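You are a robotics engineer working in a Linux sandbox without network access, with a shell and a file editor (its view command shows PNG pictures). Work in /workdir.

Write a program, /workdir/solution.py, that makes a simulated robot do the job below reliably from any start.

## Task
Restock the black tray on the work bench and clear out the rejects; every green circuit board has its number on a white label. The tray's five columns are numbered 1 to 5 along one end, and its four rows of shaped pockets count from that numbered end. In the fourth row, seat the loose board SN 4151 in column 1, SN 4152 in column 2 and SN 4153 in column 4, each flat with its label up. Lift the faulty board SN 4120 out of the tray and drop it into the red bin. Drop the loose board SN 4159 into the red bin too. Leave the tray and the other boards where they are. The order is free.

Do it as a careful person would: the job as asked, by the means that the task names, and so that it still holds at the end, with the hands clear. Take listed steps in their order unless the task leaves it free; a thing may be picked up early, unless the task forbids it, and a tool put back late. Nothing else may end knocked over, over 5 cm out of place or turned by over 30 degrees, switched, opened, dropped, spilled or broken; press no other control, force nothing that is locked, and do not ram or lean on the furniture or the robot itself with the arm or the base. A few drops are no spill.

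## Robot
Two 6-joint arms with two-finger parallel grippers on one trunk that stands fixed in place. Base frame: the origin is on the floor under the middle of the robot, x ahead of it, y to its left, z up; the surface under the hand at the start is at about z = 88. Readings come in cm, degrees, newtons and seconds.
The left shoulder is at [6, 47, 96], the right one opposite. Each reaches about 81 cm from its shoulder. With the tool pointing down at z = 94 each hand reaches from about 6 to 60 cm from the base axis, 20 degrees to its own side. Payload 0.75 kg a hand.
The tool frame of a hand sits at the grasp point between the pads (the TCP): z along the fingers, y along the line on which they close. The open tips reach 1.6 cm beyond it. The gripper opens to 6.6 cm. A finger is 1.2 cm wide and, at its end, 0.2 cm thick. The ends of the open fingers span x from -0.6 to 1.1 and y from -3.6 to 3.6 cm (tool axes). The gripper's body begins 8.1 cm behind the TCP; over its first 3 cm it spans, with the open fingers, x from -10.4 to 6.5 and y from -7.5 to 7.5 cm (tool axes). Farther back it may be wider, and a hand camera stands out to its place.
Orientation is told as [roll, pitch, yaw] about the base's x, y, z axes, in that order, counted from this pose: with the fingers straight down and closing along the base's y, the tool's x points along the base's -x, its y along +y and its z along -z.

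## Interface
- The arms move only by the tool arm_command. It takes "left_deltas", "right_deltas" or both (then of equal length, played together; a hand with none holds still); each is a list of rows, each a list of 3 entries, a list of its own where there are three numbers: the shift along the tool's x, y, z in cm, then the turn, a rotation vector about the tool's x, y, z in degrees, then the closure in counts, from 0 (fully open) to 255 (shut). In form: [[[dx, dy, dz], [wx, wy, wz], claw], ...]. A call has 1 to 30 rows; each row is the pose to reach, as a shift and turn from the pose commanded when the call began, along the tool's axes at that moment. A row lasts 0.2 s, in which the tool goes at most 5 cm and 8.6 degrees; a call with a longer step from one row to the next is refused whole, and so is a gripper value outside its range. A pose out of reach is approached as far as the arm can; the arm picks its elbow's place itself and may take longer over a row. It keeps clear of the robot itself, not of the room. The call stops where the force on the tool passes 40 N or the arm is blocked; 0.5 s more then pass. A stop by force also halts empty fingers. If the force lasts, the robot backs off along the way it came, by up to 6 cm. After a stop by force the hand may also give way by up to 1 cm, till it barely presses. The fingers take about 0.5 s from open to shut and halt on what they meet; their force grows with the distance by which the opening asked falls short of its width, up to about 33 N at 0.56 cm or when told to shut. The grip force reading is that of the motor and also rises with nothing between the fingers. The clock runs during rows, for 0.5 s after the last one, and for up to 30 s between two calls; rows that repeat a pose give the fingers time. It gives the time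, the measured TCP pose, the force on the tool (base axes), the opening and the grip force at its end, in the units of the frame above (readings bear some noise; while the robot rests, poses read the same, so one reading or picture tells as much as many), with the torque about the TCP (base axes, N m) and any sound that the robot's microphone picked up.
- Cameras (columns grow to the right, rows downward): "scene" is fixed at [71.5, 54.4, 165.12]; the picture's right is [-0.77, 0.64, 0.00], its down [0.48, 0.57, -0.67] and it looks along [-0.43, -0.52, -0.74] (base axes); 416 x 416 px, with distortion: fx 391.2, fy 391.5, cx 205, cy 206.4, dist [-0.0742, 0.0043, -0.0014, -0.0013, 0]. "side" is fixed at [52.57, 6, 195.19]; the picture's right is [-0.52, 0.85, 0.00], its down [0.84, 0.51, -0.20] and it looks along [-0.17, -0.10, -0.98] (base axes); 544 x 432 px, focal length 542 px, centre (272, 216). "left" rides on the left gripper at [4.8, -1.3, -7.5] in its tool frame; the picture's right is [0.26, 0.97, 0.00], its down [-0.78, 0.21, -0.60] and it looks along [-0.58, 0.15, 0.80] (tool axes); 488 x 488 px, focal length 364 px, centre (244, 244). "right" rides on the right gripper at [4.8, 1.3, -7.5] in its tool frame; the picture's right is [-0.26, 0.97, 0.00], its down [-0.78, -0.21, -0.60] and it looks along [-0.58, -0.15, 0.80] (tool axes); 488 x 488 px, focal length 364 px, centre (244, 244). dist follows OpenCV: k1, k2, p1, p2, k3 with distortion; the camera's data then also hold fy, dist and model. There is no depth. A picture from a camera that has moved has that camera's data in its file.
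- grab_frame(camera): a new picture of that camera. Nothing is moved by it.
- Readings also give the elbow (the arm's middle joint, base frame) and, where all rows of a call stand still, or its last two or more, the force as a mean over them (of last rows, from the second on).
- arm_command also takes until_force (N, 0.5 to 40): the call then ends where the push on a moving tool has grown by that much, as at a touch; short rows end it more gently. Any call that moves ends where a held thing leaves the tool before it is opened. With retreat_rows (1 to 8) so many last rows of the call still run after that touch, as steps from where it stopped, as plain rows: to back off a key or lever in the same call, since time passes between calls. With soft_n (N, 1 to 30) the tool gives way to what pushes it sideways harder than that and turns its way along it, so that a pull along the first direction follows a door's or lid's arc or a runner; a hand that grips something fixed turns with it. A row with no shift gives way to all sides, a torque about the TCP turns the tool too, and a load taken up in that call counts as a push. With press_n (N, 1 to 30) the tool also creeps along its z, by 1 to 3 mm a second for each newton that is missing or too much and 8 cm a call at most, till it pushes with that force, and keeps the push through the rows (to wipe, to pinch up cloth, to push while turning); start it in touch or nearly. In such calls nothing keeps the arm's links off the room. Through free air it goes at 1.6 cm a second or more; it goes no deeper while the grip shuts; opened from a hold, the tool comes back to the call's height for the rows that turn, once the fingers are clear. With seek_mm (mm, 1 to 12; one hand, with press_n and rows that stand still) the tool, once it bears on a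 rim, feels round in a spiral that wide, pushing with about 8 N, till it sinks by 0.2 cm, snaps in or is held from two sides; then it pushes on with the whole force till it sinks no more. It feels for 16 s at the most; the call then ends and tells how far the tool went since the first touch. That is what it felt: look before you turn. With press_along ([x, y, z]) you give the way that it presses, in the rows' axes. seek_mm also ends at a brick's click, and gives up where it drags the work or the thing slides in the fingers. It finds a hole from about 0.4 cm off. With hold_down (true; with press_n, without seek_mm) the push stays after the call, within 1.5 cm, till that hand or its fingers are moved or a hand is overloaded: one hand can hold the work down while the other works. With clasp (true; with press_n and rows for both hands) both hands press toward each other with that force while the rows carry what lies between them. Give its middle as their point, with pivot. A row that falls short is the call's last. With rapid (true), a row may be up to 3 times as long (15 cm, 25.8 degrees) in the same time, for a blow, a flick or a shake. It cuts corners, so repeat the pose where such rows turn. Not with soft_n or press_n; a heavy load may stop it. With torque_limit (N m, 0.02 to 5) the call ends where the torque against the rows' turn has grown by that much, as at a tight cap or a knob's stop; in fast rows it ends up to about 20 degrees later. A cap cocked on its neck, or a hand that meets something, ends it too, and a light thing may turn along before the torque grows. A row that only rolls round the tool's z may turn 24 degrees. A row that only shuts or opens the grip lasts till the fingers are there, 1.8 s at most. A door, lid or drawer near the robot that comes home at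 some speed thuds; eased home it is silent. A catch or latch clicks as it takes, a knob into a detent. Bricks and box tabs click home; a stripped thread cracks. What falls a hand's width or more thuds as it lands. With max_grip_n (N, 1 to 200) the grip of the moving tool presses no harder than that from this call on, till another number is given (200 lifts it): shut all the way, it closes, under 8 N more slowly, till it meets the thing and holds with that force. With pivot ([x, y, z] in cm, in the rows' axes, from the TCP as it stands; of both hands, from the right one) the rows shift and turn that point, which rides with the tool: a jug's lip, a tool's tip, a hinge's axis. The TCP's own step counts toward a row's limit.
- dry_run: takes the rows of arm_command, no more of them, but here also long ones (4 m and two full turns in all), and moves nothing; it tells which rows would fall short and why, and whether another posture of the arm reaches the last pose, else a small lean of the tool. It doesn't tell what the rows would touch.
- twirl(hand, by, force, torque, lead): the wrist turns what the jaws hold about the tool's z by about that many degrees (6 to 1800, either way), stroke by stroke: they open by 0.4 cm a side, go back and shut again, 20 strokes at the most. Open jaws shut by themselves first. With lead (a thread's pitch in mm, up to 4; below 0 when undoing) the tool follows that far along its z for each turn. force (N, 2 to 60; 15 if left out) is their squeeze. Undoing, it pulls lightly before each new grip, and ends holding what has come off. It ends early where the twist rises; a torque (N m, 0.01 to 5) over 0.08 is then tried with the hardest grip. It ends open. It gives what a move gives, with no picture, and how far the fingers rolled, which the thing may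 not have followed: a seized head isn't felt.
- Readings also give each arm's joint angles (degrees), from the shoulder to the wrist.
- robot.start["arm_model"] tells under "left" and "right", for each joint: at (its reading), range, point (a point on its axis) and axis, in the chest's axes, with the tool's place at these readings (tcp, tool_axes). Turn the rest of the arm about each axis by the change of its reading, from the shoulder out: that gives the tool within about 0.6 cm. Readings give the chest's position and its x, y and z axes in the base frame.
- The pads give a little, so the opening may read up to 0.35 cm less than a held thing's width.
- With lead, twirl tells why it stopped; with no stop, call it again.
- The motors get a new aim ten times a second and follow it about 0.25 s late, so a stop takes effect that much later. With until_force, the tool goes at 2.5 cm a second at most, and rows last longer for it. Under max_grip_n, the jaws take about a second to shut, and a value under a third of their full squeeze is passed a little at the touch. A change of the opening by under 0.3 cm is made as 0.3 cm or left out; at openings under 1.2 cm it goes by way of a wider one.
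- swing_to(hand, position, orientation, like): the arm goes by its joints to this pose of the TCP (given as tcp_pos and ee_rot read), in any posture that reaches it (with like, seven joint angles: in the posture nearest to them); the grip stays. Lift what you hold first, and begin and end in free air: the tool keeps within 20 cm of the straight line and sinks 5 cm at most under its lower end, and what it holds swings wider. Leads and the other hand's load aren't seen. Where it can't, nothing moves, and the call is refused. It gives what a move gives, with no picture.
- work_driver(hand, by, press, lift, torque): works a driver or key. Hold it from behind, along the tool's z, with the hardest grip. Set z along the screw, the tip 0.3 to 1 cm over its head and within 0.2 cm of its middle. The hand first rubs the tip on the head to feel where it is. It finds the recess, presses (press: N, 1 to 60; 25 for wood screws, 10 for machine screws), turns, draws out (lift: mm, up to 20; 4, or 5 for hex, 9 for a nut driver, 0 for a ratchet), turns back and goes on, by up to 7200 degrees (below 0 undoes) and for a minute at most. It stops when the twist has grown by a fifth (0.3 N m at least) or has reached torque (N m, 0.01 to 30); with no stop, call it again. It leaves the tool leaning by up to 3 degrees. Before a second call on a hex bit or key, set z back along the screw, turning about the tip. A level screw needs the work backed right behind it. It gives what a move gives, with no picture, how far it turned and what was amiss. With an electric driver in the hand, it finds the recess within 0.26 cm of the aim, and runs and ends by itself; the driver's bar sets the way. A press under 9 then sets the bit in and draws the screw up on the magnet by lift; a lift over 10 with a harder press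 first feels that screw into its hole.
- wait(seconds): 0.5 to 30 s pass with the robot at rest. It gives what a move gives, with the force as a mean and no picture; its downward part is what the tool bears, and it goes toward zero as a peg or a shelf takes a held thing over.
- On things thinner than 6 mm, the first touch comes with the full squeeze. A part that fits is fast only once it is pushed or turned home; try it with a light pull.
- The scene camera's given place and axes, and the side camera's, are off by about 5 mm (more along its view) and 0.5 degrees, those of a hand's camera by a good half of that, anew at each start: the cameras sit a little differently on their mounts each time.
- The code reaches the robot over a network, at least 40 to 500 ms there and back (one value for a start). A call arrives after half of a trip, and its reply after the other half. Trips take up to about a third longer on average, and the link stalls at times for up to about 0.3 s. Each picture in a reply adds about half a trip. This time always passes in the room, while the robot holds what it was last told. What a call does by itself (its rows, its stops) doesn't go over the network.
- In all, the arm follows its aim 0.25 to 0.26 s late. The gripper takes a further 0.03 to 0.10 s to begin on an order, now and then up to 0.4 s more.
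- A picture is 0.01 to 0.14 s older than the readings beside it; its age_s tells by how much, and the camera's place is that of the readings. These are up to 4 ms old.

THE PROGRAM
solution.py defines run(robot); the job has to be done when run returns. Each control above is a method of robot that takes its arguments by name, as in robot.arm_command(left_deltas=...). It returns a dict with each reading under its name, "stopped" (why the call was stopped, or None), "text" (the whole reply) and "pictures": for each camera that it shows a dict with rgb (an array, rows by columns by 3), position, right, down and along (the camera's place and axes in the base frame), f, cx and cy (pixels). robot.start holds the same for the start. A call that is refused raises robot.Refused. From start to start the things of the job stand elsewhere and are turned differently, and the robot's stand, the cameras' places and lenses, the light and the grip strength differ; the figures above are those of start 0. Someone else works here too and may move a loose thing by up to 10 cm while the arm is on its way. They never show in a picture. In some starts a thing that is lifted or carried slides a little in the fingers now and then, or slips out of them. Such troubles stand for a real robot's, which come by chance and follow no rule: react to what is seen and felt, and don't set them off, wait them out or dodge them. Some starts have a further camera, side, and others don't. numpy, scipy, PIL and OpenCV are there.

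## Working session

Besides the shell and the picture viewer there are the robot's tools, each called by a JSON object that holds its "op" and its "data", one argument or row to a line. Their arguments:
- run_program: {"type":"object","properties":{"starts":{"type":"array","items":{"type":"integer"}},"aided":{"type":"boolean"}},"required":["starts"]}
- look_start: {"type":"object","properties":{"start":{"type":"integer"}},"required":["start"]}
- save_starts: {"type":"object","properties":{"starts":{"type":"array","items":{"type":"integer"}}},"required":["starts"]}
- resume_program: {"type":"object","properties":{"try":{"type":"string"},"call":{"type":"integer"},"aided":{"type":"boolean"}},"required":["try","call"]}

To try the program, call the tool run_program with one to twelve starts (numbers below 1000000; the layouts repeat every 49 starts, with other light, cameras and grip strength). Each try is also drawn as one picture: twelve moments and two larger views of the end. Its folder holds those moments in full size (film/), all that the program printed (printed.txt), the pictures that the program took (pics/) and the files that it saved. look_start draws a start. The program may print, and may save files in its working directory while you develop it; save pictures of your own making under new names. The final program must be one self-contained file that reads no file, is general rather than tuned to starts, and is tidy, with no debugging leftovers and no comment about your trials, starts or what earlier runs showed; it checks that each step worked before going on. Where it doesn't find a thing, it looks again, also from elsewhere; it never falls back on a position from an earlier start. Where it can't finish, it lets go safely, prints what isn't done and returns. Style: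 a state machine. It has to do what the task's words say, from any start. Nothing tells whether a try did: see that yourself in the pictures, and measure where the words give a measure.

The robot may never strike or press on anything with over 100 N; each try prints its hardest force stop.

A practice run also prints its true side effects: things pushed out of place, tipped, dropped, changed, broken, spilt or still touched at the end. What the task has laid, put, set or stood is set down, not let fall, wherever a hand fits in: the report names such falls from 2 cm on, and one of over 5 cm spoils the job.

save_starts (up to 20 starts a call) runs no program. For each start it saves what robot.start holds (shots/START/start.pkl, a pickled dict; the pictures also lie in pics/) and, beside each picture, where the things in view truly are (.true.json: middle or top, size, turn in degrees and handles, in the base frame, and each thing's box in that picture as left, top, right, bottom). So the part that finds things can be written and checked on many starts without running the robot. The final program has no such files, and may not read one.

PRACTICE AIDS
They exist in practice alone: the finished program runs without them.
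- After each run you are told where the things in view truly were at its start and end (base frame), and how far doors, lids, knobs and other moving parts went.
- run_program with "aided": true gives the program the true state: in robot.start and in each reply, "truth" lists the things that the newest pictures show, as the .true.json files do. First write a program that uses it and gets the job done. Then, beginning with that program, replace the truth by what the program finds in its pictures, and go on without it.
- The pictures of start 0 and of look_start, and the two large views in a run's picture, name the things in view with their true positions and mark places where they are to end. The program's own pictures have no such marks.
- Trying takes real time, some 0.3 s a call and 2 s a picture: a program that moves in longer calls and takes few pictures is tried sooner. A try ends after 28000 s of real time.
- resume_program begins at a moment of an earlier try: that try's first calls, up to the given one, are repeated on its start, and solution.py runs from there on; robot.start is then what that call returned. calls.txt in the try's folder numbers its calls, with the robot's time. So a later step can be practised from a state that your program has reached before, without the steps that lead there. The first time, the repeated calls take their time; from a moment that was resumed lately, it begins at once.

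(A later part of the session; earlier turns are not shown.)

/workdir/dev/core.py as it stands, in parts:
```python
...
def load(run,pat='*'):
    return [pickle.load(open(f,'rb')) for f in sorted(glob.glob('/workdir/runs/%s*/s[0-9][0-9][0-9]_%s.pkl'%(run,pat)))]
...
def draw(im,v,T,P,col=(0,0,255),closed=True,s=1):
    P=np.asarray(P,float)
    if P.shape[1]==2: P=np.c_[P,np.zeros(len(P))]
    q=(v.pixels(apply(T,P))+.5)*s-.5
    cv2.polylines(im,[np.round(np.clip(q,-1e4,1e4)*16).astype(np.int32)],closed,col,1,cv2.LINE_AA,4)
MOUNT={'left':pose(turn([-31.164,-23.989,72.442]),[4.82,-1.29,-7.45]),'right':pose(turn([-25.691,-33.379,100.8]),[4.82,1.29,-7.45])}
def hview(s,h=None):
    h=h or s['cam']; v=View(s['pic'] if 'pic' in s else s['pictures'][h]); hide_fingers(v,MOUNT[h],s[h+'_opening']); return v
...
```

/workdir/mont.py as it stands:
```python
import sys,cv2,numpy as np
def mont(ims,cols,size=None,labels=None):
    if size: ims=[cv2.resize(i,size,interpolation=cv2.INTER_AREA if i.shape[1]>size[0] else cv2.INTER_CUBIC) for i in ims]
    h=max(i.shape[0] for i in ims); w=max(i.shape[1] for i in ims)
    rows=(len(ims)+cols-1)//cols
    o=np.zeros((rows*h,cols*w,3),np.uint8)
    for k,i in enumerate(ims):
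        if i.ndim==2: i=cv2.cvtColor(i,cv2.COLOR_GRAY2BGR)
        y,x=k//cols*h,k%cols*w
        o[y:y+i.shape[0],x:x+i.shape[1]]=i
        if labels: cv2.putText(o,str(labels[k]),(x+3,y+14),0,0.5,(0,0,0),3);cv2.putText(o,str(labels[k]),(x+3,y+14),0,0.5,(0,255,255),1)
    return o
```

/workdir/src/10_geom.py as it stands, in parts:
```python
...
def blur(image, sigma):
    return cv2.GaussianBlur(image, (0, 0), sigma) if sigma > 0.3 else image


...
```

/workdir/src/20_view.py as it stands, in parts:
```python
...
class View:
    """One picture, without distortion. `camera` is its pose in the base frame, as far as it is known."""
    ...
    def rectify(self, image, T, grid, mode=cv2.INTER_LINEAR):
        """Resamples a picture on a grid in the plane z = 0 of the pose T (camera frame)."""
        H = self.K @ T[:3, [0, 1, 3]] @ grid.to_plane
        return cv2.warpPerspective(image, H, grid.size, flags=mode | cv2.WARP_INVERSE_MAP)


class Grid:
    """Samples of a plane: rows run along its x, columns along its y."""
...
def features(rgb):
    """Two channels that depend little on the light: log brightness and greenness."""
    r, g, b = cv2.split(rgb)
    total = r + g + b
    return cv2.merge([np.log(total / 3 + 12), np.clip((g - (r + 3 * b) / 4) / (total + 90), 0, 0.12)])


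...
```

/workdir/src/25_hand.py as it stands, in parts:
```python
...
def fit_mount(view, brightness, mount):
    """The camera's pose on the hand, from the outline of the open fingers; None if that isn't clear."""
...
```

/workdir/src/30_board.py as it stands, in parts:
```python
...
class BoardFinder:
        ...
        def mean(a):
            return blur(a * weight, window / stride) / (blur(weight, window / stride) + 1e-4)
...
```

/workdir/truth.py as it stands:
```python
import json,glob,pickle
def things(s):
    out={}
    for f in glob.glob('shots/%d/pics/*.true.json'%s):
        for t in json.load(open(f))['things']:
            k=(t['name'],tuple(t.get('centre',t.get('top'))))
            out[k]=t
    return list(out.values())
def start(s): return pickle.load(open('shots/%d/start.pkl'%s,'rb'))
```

View /workdir/v/a.png

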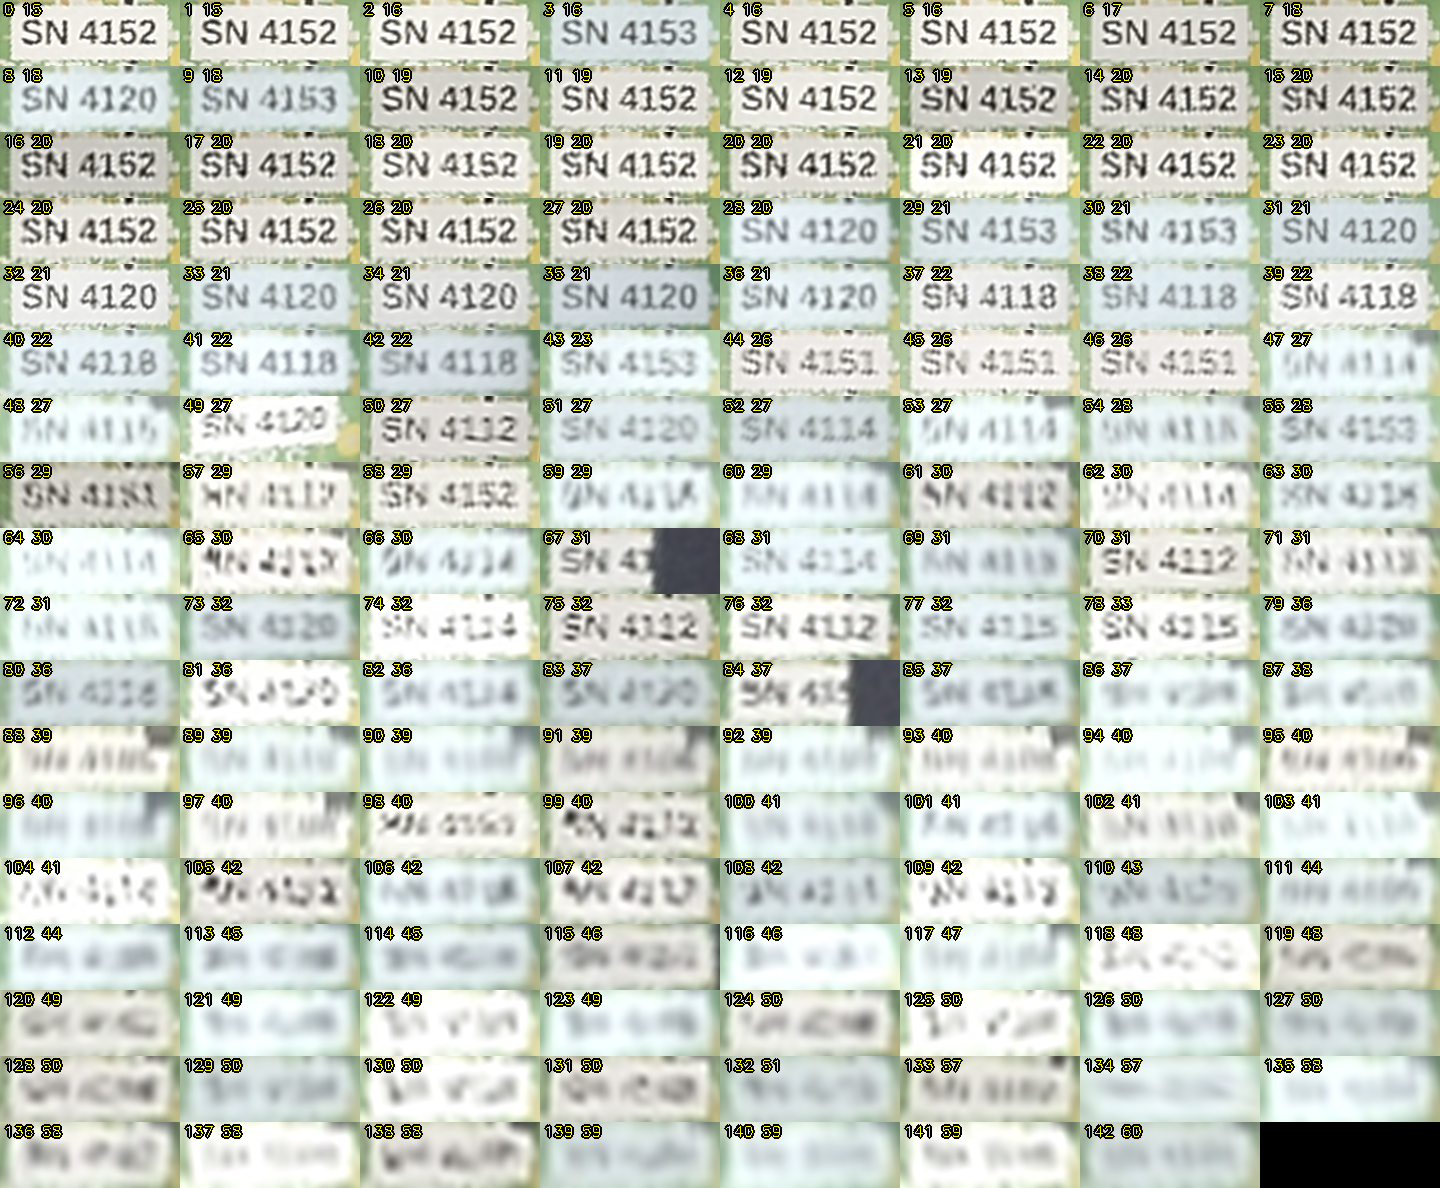

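```bash
cd /workdir; cat > src/28_label.py <<'E'
# ---------------------------------------------------------------- the label

SIX = [(9.2, 11.4), (8, 13.1), (6.1, 13.5), (3.3, 12.2), (2, 7), (2.9, 2), (5.9, 0.6), (8.6, 1.7), (9.6, 4.6), (8.6, 7.3),
       (6.1, 8.3), (3.4, 7.4), (2.1, 5.3)]
DIGIT_STROKES = [      # in a cell 11.4 wide; the digits are 14.1 high
    [(5.7, 0.6), (2.8, 2), (1.7, 7), (2.8, 12.1), (5.7, 13.5), (8.6, 12.1), (9.7, 7), (8.6, 2), (5.7, 0.6)],
    [(2.3, 10.9), (6.05, 13.5), (6.05, 0.7), (2.2, 0.7), (9.8, 0.7)],
    [(2.1, 10.6), (3.2, 12.7), (5.7, 13.5), (8.2, 12.7), (9.2, 10.3), (8.2, 7.7), (3.5, 3.6), (1.9, 0.7), (9.7, 0.7)],
    [(2, 10.8), (3.1, 12.8), (5.7, 13.5), (8.2, 12.7), (9.2, 10.5), (8, 8.2), (4.9, 7.2), (8.4, 6.3), (9.6, 3.9), (8.4, 1.4),
     (5.7, 0.6), (2.9, 1.4), (1.7, 3.3)],
    [(7.9, 0.6), (7.9, 13.5), (1.2, 3.9), (10.2, 3.9)],
    [(9, 13.3), (2.9, 13.3), (2.3, 7), (4, 8.1), (6, 8.4), (8.6, 7.3), (9.6, 4.6), (8.5, 1.7), (5.6, 0.6), (3, 1.2), (1.8, 2.8)],
    SIX,
    [(1.7, 13.3), (9.6, 13.3), (6.3, 7.5), (4.9, 3.4), (4.6, 0.6)],
    [(5.7, 7.3), (3.1, 8.3), (2.2, 10.6), (3.2, 12.8), (5.7, 13.5), (8.2, 12.8), (9.2, 10.6), (8.3, 8.3), (5.7, 7.3), (2.8, 6.3),
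     (1.8, 3.9), (2.8, 1.4), (5.7, 0.6), (8.6, 1.4), (9.6, 3.9), (8.6, 6.3), (5.7, 7.3)],
    [(11.4 - x, 14.1 - y) for x, y in SIX]]
LABEL_GRID = Grid(3.25, 3.925, 0.5, 2.025, 40)
DIGIT_PITCH = 13       # samples of that grid


def digit_pictures(sigma):
    pictures = []
    for stroke in DIGIT_STROKES:
        paper = np.full((170, 194), 255, np.uint8)
        cv2.polylines(paper, [np.int32([(40 + 10 * x, 156 - 10 * y) for x, y in stroke])], False, 0, 16)
        small = cv2.resize(paper.astype(np.float32), (22, 19), interpolation=cv2.INTER_AREA)
        pictures.append(blur(small, sigma)[:, 5:17].copy())
    return pictures


DIGITS = [digit_pictures(sigma) for sigma in (0.9, 1.3, 1.8)]


def read_label(view, T):
    """The number on the label of the board at T (camera frame); None unless every digit is beyond doubt."""
    if view.rectify(view.clear, T, LABEL_GRID, cv2.INTER_NEAREST).min() == 0:
        return None
    label = view.rectify(view.rgb, T, LABEL_GRID, cv2.INTER_CUBIC).mean(axis=2)
    readings = []
    for digits in DIGITS:
        match = np.stack([cv2.matchTemplate(label, digit, cv2.TM_CCOEFF_NORMED) for digit in digits])
        shifts = match.shape[2] - 3 * DIGIT_PITCH
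        places = np.stack([match[:, :, k * DIGIT_PITCH:k * DIGIT_PITCH + shifts] for k in range(4)])
        total = places.max(axis=1).mean(axis=0)
        row, shift = np.unravel_index(total.argmax(), total.shape)
        readings.append((total.max(), places[:, :, row, max(shift - 1, 0):shift + 2].max(axis=2)))
    quality, scores = max(readings, key=lambda reading: reading[0])
    second, best = np.sort(scores, axis=1)[:, -2:].T
    global DBG; DBG=(quality,scores.argmax(axis=1),best,(1.02-second)/(1.02-best))
    if best.min() < 0.75 or ((1.02 - second) / (1.02 - best)).min() < 1.4:
        return None
    return int(scores.argmax(axis=1) @ [1000, 100, 10, 1])

E
cat > dev/t11.py <<'E'
from core import *
import core
L=pickle.load(open('dev/labels.pkl','rb'))
cache={}
for i,o in enumerate(L[:100]):
    d,run,tag,p,im,T,m=o
    s=load(run,tag)[0]; v=hview(s)
    n=read_label(v,T); D=core.DBG
    print(i,'%.0f'%d,n,'%.2f'%D[0],D[1],D[2],D[3])
cv2.imwrite('v/a.png',mont([np.clip(p,0,255).astype(np.uint8) for D in DIGITS for p in D],10,size=(72,114)))
E
python3 dev/t11.py
```

```text
0 15 4152 0.87 [4 1 5 2] [0.87 0.86 0.89 0.84] [5.04 3.38 2.04 2.19]
1 15 4152 0.86 [4 1 5 2] [0.86 0.84 0.91 0.85] [4.46 3.08 2.56 2.16]
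2 16 4152 0.88 [4 1 5 2] [0.87 0.9  0.9  0.86] [4.74 4.92 2.88 2.26]
3 16 4153 0.90 [4 1 5 3] [0.91 0.89 0.92 0.87] [6.84 3.85 2.69 2.39]
4 16 4152 0.86 [4 1 5 2] [0.85 0.86 0.88 0.86] [4.26 3.44 2.05 2.33]
5 16 4152 0.88 [4 1 5 2] [0.88 0.88 0.89 0.88] [5.5  3.93 2.11 2.57]
6 17 4152 0.89 [4 1 5 2] [0.86 0.94 0.88 0.87] [4.75 7.44 2.   2.53]
7 18 4152 0.89 [4 1 5 2] [0.88 0.91 0.89 0.9 ] [4.98 5.34 2.39 2.86]
8 18 4120 0.86 [4 1 2 0] [0.88 0.87 0.85 0.86] [4.11 2.94 2.9  2.52]
9 18 None 0.81 [4 1 5 3] [0.84 0.85 0.73 0.82] [3.89 3.2  1.11 2.14]
10 19 4152 0.87 [4 1 5 2] [0.86 0.87 0.88 0.86] [4.71 3.56 1.75 2.22]
11 19 4152 0.89 [4 1 5 2] [0.88 0.89 0.89 0.88] [5.44 3.86 2.06 2.93]
12 19 4152 0.89 [4 1 5 2] [0.87 0.91 0.9  0.86] [5.11 4.86 2.43 2.67]
13 19 4152 0.85 [4 1 5 2] [0.89 0.84 0.77 0.9 ] [6.2  3.72 1.66 3.9 ]
14 20 4152 0.89 [4 1 5 2] [0.91 0.91 0.85 0.89] [6.7  6.23 1.78 3.48]
15 20 None 0.89 [4 1 5 2] [0.92 0.92 0.85 0.87] [6.88 6.72 1.38 3.05]
16 20 4152 0.90 [4 1 5 2] [0.92 0.89 0.9  0.89] [7.11 4.9  1.96 3.39]
17 20 4152 0.89 [4 1 5 2] [0.89 0.93 0.87 0.88] [5.55 6.22 2.24 2.55]
18 20 4152 0.87 [4 1 5 2] [0.87 0.89 0.84 0.88] [4.61 4.56 1.57 2.8 ]
19 20 4152 0.89 [4 1 5 2] [0.87 0.93 0.86 0.89] [4.87 6.84 1.81 3.54]
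20 20 4152 0.87 [4 1 5 2] [0.8  0.93 0.84 0.9 ] [3.43 7.09 2.02 3.39]
21 20 4152 0.88 [4 1 5 2] [0.83 0.92 0.86 0.89] [3.25 5.55 1.57 3.61]
22 20 4152 0.88 [4 1 5 2] [0.79 0.94 0.9  0.87] [3.05 7.59 2.3  3.14]
23 20 4152 0.88 [4 1 5 2] [0.86 0.91 0.87 0.9 ] [4.13 4.89 1.93 3.96]
24 20 4152 0.90 [4 1 5 2] [0.91 0.93 0.89 0.89] [6.6  5.95 2.56 3.29]
25 20 4152 0.91 [4 1 5 2] [0.9  0.91 0.91 0.9 ] [5.81 5.23 2.76 3.63]
26 20 4152 0.89 [4 1 5 2] [0.88 0.9  0.87 0.9 ] [5.28 4.73 2.46 3.56]
27 20 4152 0.89 [4 1 5 2] [0.92 0.92 0.84 0.89] [7.31 5.89 1.66 3.66]
28 20 4120 0.86 [4 1 2 0] [0.9  0.85 0.89 0.89] [5.41 2.8  3.38 3.07]
29 21 4153 0.88 [4 1 5 3] [0.89 0.87 0.86 0.89] [5.14 3.56 1.74 2.99]
30 21 None 0.82 [4 1 6 3] [0.84 0.87 0.74 0.89] [3.38 3.33 1.02 3.21]
31 21 4120 0.89 [4 1 2 0] [0.9  0.92 0.88 0.93] [5.02 5.94 2.71 3.12]
32 21 4120 0.88 [4 1 2 0] [0.87 0.87 0.89 0.93] [4.63 4.01 2.94 2.99]
33 21 4120 0.87 [4 1 2 0] [0.9  0.88 0.86 0.89] [5.42 3.17 2.85 2.63]
34 21 4120 0.87 [4 1 2 0] [0.87 0.9  0.92 0.84] [4.24 4.37 4.09 1.96]
35 21 4120 0.90 [4 1 2 0] [0.9  0.91 0.9  0.92] [5.41 5.49 3.79 3.12]
36 21 4120 0.85 [4 1 2 0] [0.83 0.85 0.81 0.89] [3.23 2.68 2.37 3.1 ]
37 22 None 0.87 [4 1 1 8] [0.88 0.88 0.92 0.82] [5.65 3.42 5.1  1.2 ]
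38 22 None 0.89 [4 1 1 8] [0.94 0.88 0.89 0.84] [8.11 3.46 3.54 1.19]
39 22 4118 0.88 [4 1 1 8] [0.87 0.87 0.91 0.86] [4.51 3.35 5.19 1.7 ]
40 22 4118 0.90 [4 1 1 8] [0.93 0.88 0.89 0.89] [7.04 3.8  4.38 1.8 ]
41 22 4118 0.88 [4 1 1 8] [0.94 0.9  0.91 0.76] [6.52 3.61 4.04 1.44]
42 22 4118 0.89 [4 1 1 8] [0.89 0.9  0.9  0.85] [4.84 4.1  3.9  1.67]
43 23 4153 0.83 [4 1 5 3] [0.93 0.85 0.78 0.78] [6.5  3.38 1.62 1.45]
44 26 None 0.81 [4 1 5 1] [0.86 0.85 0.7  0.86] [4.82 3.02 1.13 2.97]
45 26 None 0.79 [4 1 5 1] [0.85 0.85 0.68 0.87] [3.97 2.6  1.27 2.8 ]
46 26 4151 0.79 [4 1 5 1] [0.88 0.78 0.77 0.83] [5.26 1.85 1.77 2.63]
47 27 None 0.80 [4 1 1 4] [0.89 0.7  0.79 0.85] [2.66 1.3  1.92 2.63]
48 27 None 0.74 [4 1 1 6] [0.85 0.74 0.78 0.66] [2.58 1.12 1.44 1.34]
49 27 None 0.52 [4 1 7 7] [0.85 0.63 0.36 0.44] [4.37 1.18 1.08 1.49]
50 27 4112 0.82 [4 1 1 2] [0.88 0.77 0.82 0.85] [5.11 2.23 2.64 2.42]
51 27 4120 0.85 [4 1 2 0] [0.92 0.86 0.82 0.82] [5.42 2.46 1.94 2.37]
52 27 4114 0.92 [4 1 1 4] [0.94 0.91 0.89 0.94] [8.35 4.12 3.03 8.56]
53 27 4114 0.86 [4 1 1 4] [0.88 0.87 0.82 0.88] [2.91 2.89 2.05 3.11]
54 28 None 0.77 [4 1 1 4] [0.85 0.79 0.77 0.7 ] [2.49 2.   1.65 1.04]
55 28 None 0.79 [4 1 5 3] [0.9  0.84 0.71 0.73] [3.88 2.86 1.47 1.08]
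56 29 None 0.76 [4 1 5 1] [0.84 0.87 0.55 0.79] [3.46 3.41 1.01 2.17]
57 29 None 0.77 [4 1 1 7] [0.81 0.77 0.79 0.72] [2.72 2.01 1.86 1.58]
58 29 4152 0.82 [4 1 5 2] [0.92 0.85 0.76 0.76] [6.72 2.59 1.67 1.81]
59 29 None 0.74 [4 1 1 4] [0.83 0.75 0.78 0.72] [2.53 1.6  2.33 1.42]
60 29 None 0.79 [4 4 4 4] [0.89 0.78 0.71 0.88] [2.38 1.54 1.09 2.73]
61 30 4112 0.85 [4 1 1 2] [0.92 0.89 0.86 0.81] [3.92 2.66 2.48 2.13]
62 30 None 0.79 [4 1 1 4] [0.82 0.7  0.81 0.83] [3.1  1.34 2.16 2.74]
63 30 4114 0.80 [4 1 1 4] [0.82 0.75 0.92 0.76] [2.17 1.41 4.24 1.53]
64 30 None 0.77 [4 4 1 4] [0.87 0.66 0.76 0.85] [2.78 1.13 1.38 2.38]
65 30 None 0.74 [4 2 1 3] [0.83 0.75 0.78 0.65] [3.15 1.3  2.35 1.33]
66 30 None 0.79 [4 1 1 4] [0.85 0.62 0.83 0.86] [3.01 1.07 1.65 2.75]
67 31 None 0.56 [4 3 3 3] [0.94 0.49 0.62 0.22] [6.14 1.07 1.1  1.01]
68 31 None 0.85 [4 1 1 4] [0.86 0.72 0.88 0.92] [3.5  1.55 2.89 4.88]
69 31 None 0.77 [4 4 4 4] [0.88 0.82 0.76 0.74] [2.38 1.77 1.31 1.1 ]
70 31 None 0.85 [4 1 1 2] [0.9  0.85 0.89 0.75] [6.34 2.2  3.38 1.66]
71 31 None 0.72 [4 1 1 3] [0.77 0.8  0.67 0.66] [1.88 1.97 1.09 1.03]
72 31 None 0.74 [4 1 4 4] [0.81 0.84 0.7  0.69] [2.06 2.35 1.08 1.13]
73 32 None 0.77 [4 1 2 6] [0.89 0.76 0.78 0.65] [2.82 2.02 1.28 1.05]
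74 32 None 0.78 [4 1 1 4] [0.81 0.81 0.74 0.81] [3.59 2.57 1.93 3.11]
75 32 None 0.80 [4 1 1 2] [0.89 0.77 0.85 0.71] [5.65 1.91 1.93 1.76]
76 32 4112 0.82 [4 1 1 2] [0.92 0.82 0.81 0.83] [6.92 2.68 1.99 2.08]
77 32 None 0.75 [4 1 1 8] [0.81 0.69 0.88 0.62] [2.53 1.52 2.86 1.01]
78 33 None 0.76 [4 1 1 5] [0.86 0.77 0.86 0.65] [3.5  2.07 3.11 1.23]
79 36 None 0.70 [4 1 2 4] [0.89 0.58 0.69 0.64] [3.22 1.06 1.28 1.27]
80 36 None 0.81 [4 1 1 8] [0.88 0.84 0.89 0.71] [2.81 1.8  3.48 1.25]
81 36 None 0.63 [4 1 2 0] [0.82 0.67 0.45 0.66] [2.29 1.61 1.01 1.31]
82 36 None 0.80 [4 1 4 4] [0.84 0.88 0.6  0.9 ] [2.15 3.64 1.15 3.17]
83 37 None 0.66 [4 4 3 0] [0.83 0.67 0.58 0.66] [2.31 1.35 1.11 1.16]
84 37 None 0.56 [4 1 3 2] [0.89 0.71 0.42 0.37] [3.25 1.29 1.1  1.22]
85 37 None 0.71 [4 1 1 4] [0.87 0.75 0.53 0.77] [2.33 1.83 1.08 1.49]
86 37 None 0.55 [4 4 4 4] [0.68 0.3  0.62 0.75] [1.36 1.04 1.19 1.38]
87 38 None 0.61 [4 5 4 7] [0.8  0.33 0.8  0.55] [2.07 1.15 2.35 1.36]
88 39 None 0.70 [4 4 4 4] [0.85 0.82 0.75 0.57] [2.3  1.68 1.43 1.14]
89 39 None 0.76 [4 4 4 4] [0.84 0.71 0.85 0.82] [2.01 1.29 2.11 1.93]
90 39 None 0.74 [4 4 4 4] [0.84 0.74 0.84 0.58] [1.97 1.55 1.99 1.2 ]
91 39 None 0.74 [4 4 4 4] [0.84 0.76 0.73 0.8 ] [2.1  1.59 1.83 1.61]
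92 39 None 0.76 [4 4 4 4] [0.86 0.85 0.73 0.67] [2.1  1.85 1.46 1.17]
93 40 None 0.73 [4 4 4 4] [0.89 0.8  0.66 0.67] [2.49 1.73 1.3  1.66]
94 40 None 0.72 [4 1 4 4] [0.82 0.7  0.77 0.68] [2.02 1.2  1.44 1.85]
95 40 None 0.69 [4 4 4 4] [0.86 0.71 0.73 0.66] [2.59 1.08 1.64 1.09]
96 40 None 0.73 [4 4 4 7] [0.82 0.82 0.72 0.7 ] [1.84 1.66 1.43 1.54]
97 40 None 0.64 [4 6 4 4] [0.79 0.61 0.6  0.65] [1.75 1.06 1.25 1.42]
98 40 None 0.64 [4 4 9 4] [0.74 0.6  0.58 0.71] [2.05 1.23 1.13 1.26]
99 40 None 0.71 [4 1 7 4] [0.83 0.77 0.7  0.58] [2.97 1.86 1.26 1.01]
```

```bash
cd /workdir; cat > dev/t12.py <<'E'
from core import *
import core
from scipy.optimize import minimize
L=pickle.load(open('dev/labels.pkl','rb'))
truth={i:'4152' for i in (0,1,2,4,5,6,7,10,11,12,14,16,17,19,20,24,25)}
truth.update({3:'4153',29:'4153',9:'4153',8:'4120',28:'4120',31:'4120',32:'4120',35:'4120',39:'4118',40:'4118',42:'4118'})
G=Grid(3.25,3.925,0.5,2.025,60)
labs={}
for i in truth:
    d,run,tag,p,im,T,m=L[i]; v=hview(load(run,tag)[0]); labs[i]=v.rectify(v.rgb,T,G,cv2.INTER_CUBIC).mean(axis=2)
def render(txt,sx,sy,pitch,th,sig):
    im=np.full((340,840),255,np.uint8)
    for k,c in enumerate(txt):
        P=np.array([(420+(k-1.5)*pitch*600+(x-5.7)*sx*600,170-(y-7.05)*sy*600) for x,y in DIGIT_STROKES[int(c)]])
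        cv2.polylines(im,[np.int32(P*16)],False,0,th,cv2.LINE_AA,4)
    return blur(cv2.resize(im.astype(np.float32),(84,34),interpolation=cv2.INTER_AREA),sig)
def score(p):
    return -np.mean([cv2.matchTemplate(labs[i],render(t,p[0]/100,p[1]/100,p[2]/10,25,p[3]),cv2.TM_CCOEFF_NORMED).max() for i,t in truth.items()])
r=minimize(score,[2.85,2.8,3.25,1.5],method='Nelder-Mead',options=dict(maxfev=150)); print(r.x,r.fun,score([2.85,2.8,3.25,1.5]))
p=r.x
ims=[]
for i in (0,3,31,40):
    a=labs[i]; ims.append(np.uint8(255*(a-a.min())/(a.max()-a.min()))); b=render(truth[i],p[0]/100,p[1]/100,p[2]/10,25,p[3]); ims.append(np.uint8(np.clip(255*(b-b.min())/(b.max()-b.min()),0,255)))
cv2.imwrite('v/a.png',mont([cv2.resize(i,None,fx=4,fy=4,interpolation=cv2.INTER_CUBIC) for i in ims],2))
E
python3 dev/t12.py
```

```text
[2.98 2.76 3.26 1.47] -0.918183445930481 -0.9158308
```

View /workdir/v/a.png

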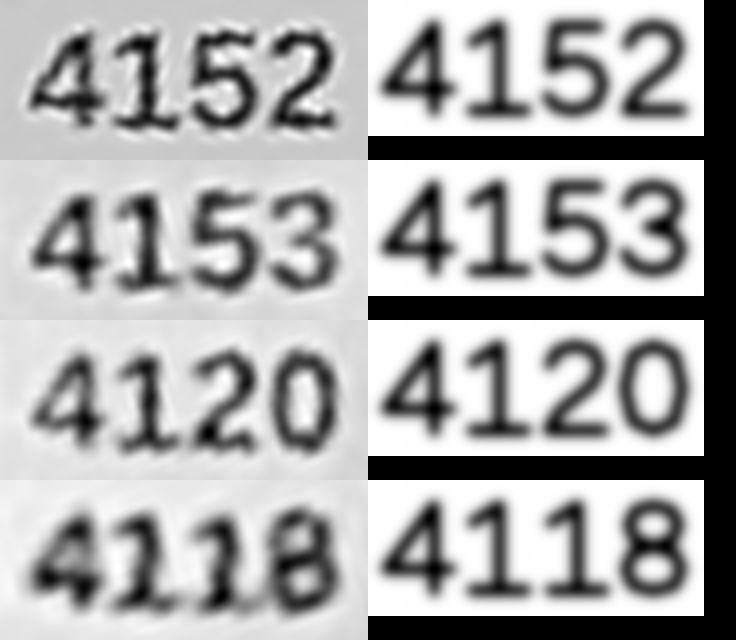

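```bash
cd /workdir; python3 - <<'E'
import sys; sys.path.insert(0,'dev')
from core import *
from truth import *
s=start(0)
print(s.keys())
for h in ('left','right'):
    print(s['arm_model'][h]); p=s['pictures'][h]; print({k:v for k,v in p.items() if k!='rgb'})
print(s['chest position'],s['chest axes'])
print([ (start(k)['chest position'],start(k)['left_ee_rot']) for k in range(1,6)])
L=pickle.load(open('runs/005_start3/fric.pkl','rb'))
idx=[0,1,3,4,5,6]
for h,q,off,rep in L[:37]:
    print(off[idx],(np.array(rep[h+'_joint angles'])-q)[idx],rep[h+'_tcp_pos'])
E
```

```text
dict_keys(['stopped', 'text', 'time_s', 'left_tcp_pos', 'left_ee_rot', 'left_ft_force', 'left_ft_torque', 'left_opening', 'left_finger_force', 'left_joint angles', 'left_elbow', 'right_tcp_pos', 'right_ee_rot', 'right_ft_force', 'right_ft_torque', 'right_opening', 'right_finger_force', 'right_joint angles', 'right_elbow', 'chest position', 'chest axes', 'pictures', 'arm_model'])
{'at': [49.92, 9.51, 0.0, 59.61, -0.02, 111.47, 49.82], 'range': [[-175.0, 175.0], [-104.0, 70.0], [0.0, 0.0], [2.0, 178.0], [-175.0, 175.0], [-105.0, 126.0], [-175.0, 175.0]], 'point': [[6.0, 47.0, -4.8], [6.0, 47.0, 0.0], [6.0, 47.0, 0.0], [12.97, 38.71, 28.6], [25.01, 24.41, 35.73], [31.02, 17.27, 39.3], [30.96, 17.35, 28.82]], 'axis': [[0.0, 0.0, -1.0], [0.7651, 0.6439, 0.0], [0.0, 0.0, 0.0], [0.7651, 0.6439, 0.0], [-0.6016, 0.7149, -0.3564], [0.765, 0.644, 0.0003], [0.0063, -0.008, 0.9999]], 'slides': [False, False, False, False, False, False, False], 'tcp': [30.9, 17.43, 19.32], 'tool_axes': [[-1.0, 0.0008, 0.0056], [0.0008, 1.0, 0.008], [-0.0056, 0.008, -1.0]]}
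{'position': array([ 26.06,  16.2 , 122.77]), 'right': array([-0.25,  0.97,  0.01]), 'down': array([0.78, 0.2 , 0.59]), 'along': array([ 0.57,  0.16, -0.8 ]), 'f': 363.7, 'cx': 244.0, 'cy': 244.0, 'age_s': 0.035}
{'at': [60.83, 24.96, 0.0, 41.82, 0.04, 114.02, 60.68], 'range': [[-175.0, 175.0], [-104.0, 70.0], [0.0, 0.0], [2.0, 178.0], [-175.0, 175.0], [-105.0, 126.0], [-175.0, 175.0]], 'point': [[6.0, -47.0, -4.81], [6.0, -47.0, 0.0], [6.0, -47.0, 0.0], [14.8, -31.23, 24.69], [23.76, -15.18, 32.57], [28.24, -7.16, 36.51], [28.16, -7.28, 26.04]], 'axis': [[0.0, 0.0, 1.0], [-0.8732, 0.4874, 0.0], [0.0, 0.0, 0.0], [-0.8732, 0.4874, 0.0], [0.4479, 0.8024, 0.3943], [-0.8733, 0.4872, 0.0006], [-0.0073, -0.0118, -0.9999]], 'slides': [False, False, False, False, False, False, False], 'tcp': [28.1, -7.39, 16.54], 'tool_axes': [[-1.0, -0.0021, 0.0065], [-0.0022, 0.9999, -0.0118], [-0.0065, -0.0118, -0.9999]]}
{'position': array([ 23.36,  -6.09, 120.03]), 'right': array([ 0.26,  0.97, -0.01]), 'down': array([ 0.78, -0.2 ,  0.59]), 'along': array([ 0.57, -0.16, -0.8 ]), 'f': 363.7, 'cx': 244.0, 'cy': 244.0, 'age_s': 0.032}
[-0.01, 0.01, 95.99] [[1.0, -0.0004, 0.0], [0.0004, 1.0, 0.0], [0.0, 0.0, 1.0]]
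[([-0.01, 0.0, 95.99], [0.7, 0.4, -0.2]), ([-0.01, -0.01, 96.0], [0.6, 0.4, -0.1]), ([-0.01, -0.01, 96.01], [0.6, 0.3, 0.0]), ([-0.02, -0.02, 95.99], [0.5, 0.4, -0.1]), ([-0.0, -0.0, 95.99], [0.5, 0.4, 0.0])]
[0.2 0.3 0.4 0.4 0.4 0.3] [0.  0.  0.  0.4 0.6 0.5] [29.39, 5.82, 102.13]
[0.4 0.6 0.8 0.8 0.8 0.6] [0.3 0.  0.1 0.7 0.9 0.7] [29.04, 5.78, 101.99]
[0.6 0.9 1.2 1.2 1.2 0.9] [0.6 0.3 0.4 0.9 1.2 1.1] [28.68, 5.79, 101.63]
[0.8 1.2 1.6 1.6 1.6 1.2] [0.6 0.5 0.8 1.6 1.5 1.1] [28.35, 5.85, 101.22]
[1.  1.5 2.  2.  2.  1.5] [1.  1.  1.1 1.8 2.1 1.5] [27.85, 5.89, 100.71]
[1.2 1.8 2.4 2.4 2.4 1.8] [1.2 1.2 1.7 2.1 2.3 2.1] [27.47, 6.01, 100.26]
[1.  1.5 2.  2.  2.  1.5] [1.2 1.3 1.5 2.1 2.5 2.1] [27.51, 6.0, 100.34]
[0.8 1.2 1.6 1.6 1.6 1.2] [0.9 1.3 1.2 1.8 2.2 1.8] [27.88, 6.01, 100.44]
[0.6 0.9 1.2 1.2 1.2 0.9] [0.8 1.3 0.9 1.3 1.8 1.2] [28.29, 5.89, 100.6]
[0.4 0.6 0.8 0.8 0.8 0.6] [0.6 1.3 0.6 0.9 1.  1.1] [28.74, 5.74, 100.71]
[0.2 0.3 0.4 0.4 0.4 0.3] [0.4 1.2 0.3 0.5 0.8 0.9] [29.08, 5.74, 100.89]
[ 0. -0.  0.  0.  0. -0.] [ 0.   1.2 -0.1  0.4  0.5  0.1] [29.52, 5.69, 101.1]
[-0.2 -0.3 -0.4 -0.4 -0.4 -0.3] [-0.1  1.2 -0.9 -0.2  0.2  0. ] [29.92, 5.49, 101.53]
[-0.4 -0.6 -0.8 -0.8 -0.8 -0.6] [-0.2  1.1 -1.1 -0.8 -0.2 -0.1] [30.26, 5.47, 101.74]
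[-0.6 -0.9 -1.2 -1.2 -1.2 -0.9] [-0.4  0.7 -1.5 -1.2 -0.7 -0.3] [30.67, 5.41, 102.26]
[-0.8 -1.2 -1.6 -1.6 -1.6 -1.2] [-0.7  0.2 -1.8 -1.4 -1.3 -0.9] [31.12, 5.38, 102.83]
[-1.  -1.5 -2.  -2.  -2.  -1.5] [-0.7  0.1 -2.2 -1.9 -1.5 -1. ] [31.36, 5.34, 103.19]
[-1.2 -1.8 -2.4 -2.4 -2.4 -1.8] [-1.1 -0.3 -2.5 -2.2 -2.2 -1.3] [31.84, 5.27, 103.74]
[-1.  -1.5 -2.  -2.  -2.  -1.5] [-1.1 -0.4 -2.6 -2.  -1.9 -1.3] [31.78, 5.32, 103.79]
[-0.8 -1.2 -1.6 -1.6 -1.6 -1.2] [-0.8 -0.4 -2.5 -1.8 -1.3 -1.1] [31.4, 5.37, 103.77]
[-0.6 -0.9 -1.2 -1.2 -1.2 -0.9] [-0.8 -0.4 -2.  -1.2 -1.2 -1. ] [31.11, 5.39, 103.5]
[-0.4 -0.6 -0.8 -0.8 -0.8 -0.6] [-0.5 -0.4 -2.  -0.9 -0.4 -0.8] [30.64, 5.47, 103.46]
[-0.2 -0.3 -0.4 -0.4 -0.4 -0.3] [-0.4 -0.4 -1.4 -0.6 -0.3 -0.1] [30.32, 5.54, 103.11]
[-0. -0. -0. -0. -0. -0.] [-0.1 -0.4 -0.6 -0.2  0.2  0.1] [29.8, 5.71, 102.7]
[0.2 0.3 0.4 0.4 0.4 0.3] [ 0.1 -0.3 -0.2  0.3  0.3  0.2] [29.46, 5.73, 102.42]
[0.4 0.6 0.8 0.8 0.8 0.6] [0.3 0.  0.  0.6 0.8 0.4] [29.09, 5.74, 102.08]
[0.6 0.9 1.2 1.2 1.2 0.9] [0.5 0.2 0.5 1.  1.  1.1] [28.73, 5.82, 101.62]
[-0.  0. -0. -0. -0.  0.] [0.1 0.2 0.  0.2 0.4 0.2] [29.46, 5.77, 101.88]
[-0.6 -0.9 -1.2 -1.2 -1.2 -0.9] [-0.5  0.2 -1.1 -1.  -0.8 -0.5] [30.64, 5.51, 102.47]
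[-1.2 -1.8 -2.4 -2.4 -2.4 -1.8] [-1.2 -0.4 -2.3 -2.1 -2.1 -1.5] [31.86, 5.41, 103.64]
[-0.6 -0.9 -1.2 -1.2 -1.2 -0.9] [-0.8 -0.4 -1.9 -1.2 -1.3 -1.1] [31.12, 5.45, 103.41]
[0. 0. 0. 0. 0. 0.] [-0.2 -0.3 -1.2  0.   0.3  0. ] [29.91, 5.58, 102.96]
[0.6 0.9 1.2 1.2 1.2 0.9] [0.5 0.4 0.3 1.  1.2 1.2] [28.71, 5.75, 101.6]
[0.6 0.9 1.2 1.2 1.2 0.9] [0.5 0.4 0.4 1.1 1.2 1.3] [28.65, 5.77, 101.5]
[0.6 0.9 1.2 1.2 1.2 0.9] [0.6 0.5 0.5 1.1 1.2 1.3] [28.65, 5.77, 101.45]
[0.6 0.9 1.2 1.2 1.2 0.9] [0.6 0.5 0.5 1.1 1.3 1.3] [28.63, 5.78, 101.4]
[0.6 0.9 1.2 1.2 1.2 0.9] [0.6 0.6 0.5 1.1 1.3 1.3] [28.61, 5.8, 101.36]
```

```bash
cd /workdir; cat > dev/t13.py <<'E'
from core import *
from truth import start
ims=[]
for st in (0,3,13):
  for h in ('left','right'):
    S=[s for s in load('005_start%d/'%st if 0 else '005_start%d'%st) if s['cam']==h and s[h+'_opening']>6.5]
    S=[s for s in S]
    vs=[View(s['pic']) for s in S]
    res=[]
    for sub in (vs,vs[:3],vs[-1:],vs[2:5]):
        m=fit_mount(vs[0],np.mean([v.features[...,0] for v in sub],axis=0),MOUNT[h])
        res.append(None if m is None else (m[:3,3]-MOUNT[h][:3,3]).round(2))
    print(st,h,len(S),res)
    mean=np.mean([v.rgb for v in vs],axis=0)[...,::-1]; im=cv2.resize(np.clip(mean*1.5,0,255).astype(np.uint8),None,fx=2,fy=2)
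    m=fit_mount(vs[0],np.mean([v.features[...,0] for v in vs],axis=0),MOUNT[h])
    for M,col in ((MOUNT[h],(0,0,255)),(m,(0,255,0))):
        if M is None: continue
        for side in (-1,1):
            back, front = np.array([(-0.15, side * 3.32, 1.66), (0.9, side * 3.32, 1.66)])
            flank = (0.78, side * 0.84, -3) if side * M[1, 3] > 0 else (0.89, side * 0.22, -3)
            draw(im,vs[0],inv(M),[back + (-0.89, side * 0.22, -3), back, front, front+flank],col,False,2)
    ims.append(im[200:700])
cv2.imwrite('v/a.png',mont(ims,2))
E
python3 dev/t13.py
```

```text
0 left 7 [array([ 0.2 ,  0.1 , -0.15]), None, array([ 0.2 ,  0.09, -0.15]), array([ 0.2 ,  0.11, -0.15])]
0 right 7 [None, None, array([ 0.1 ,  0.06, -0.07]), None]
3 left 7 [array([ 0.11, -0.09, -0.01]), None, array([ 0.1 , -0.1 , -0.02]), None]
3 right 7 [None, None, None, None]
13 left 7 [array([ 0.23, -0.03,  0.03]), None, array([ 0.23, -0.04, -0.  ]), None]
13 right 7 [None, None, None, None]
```

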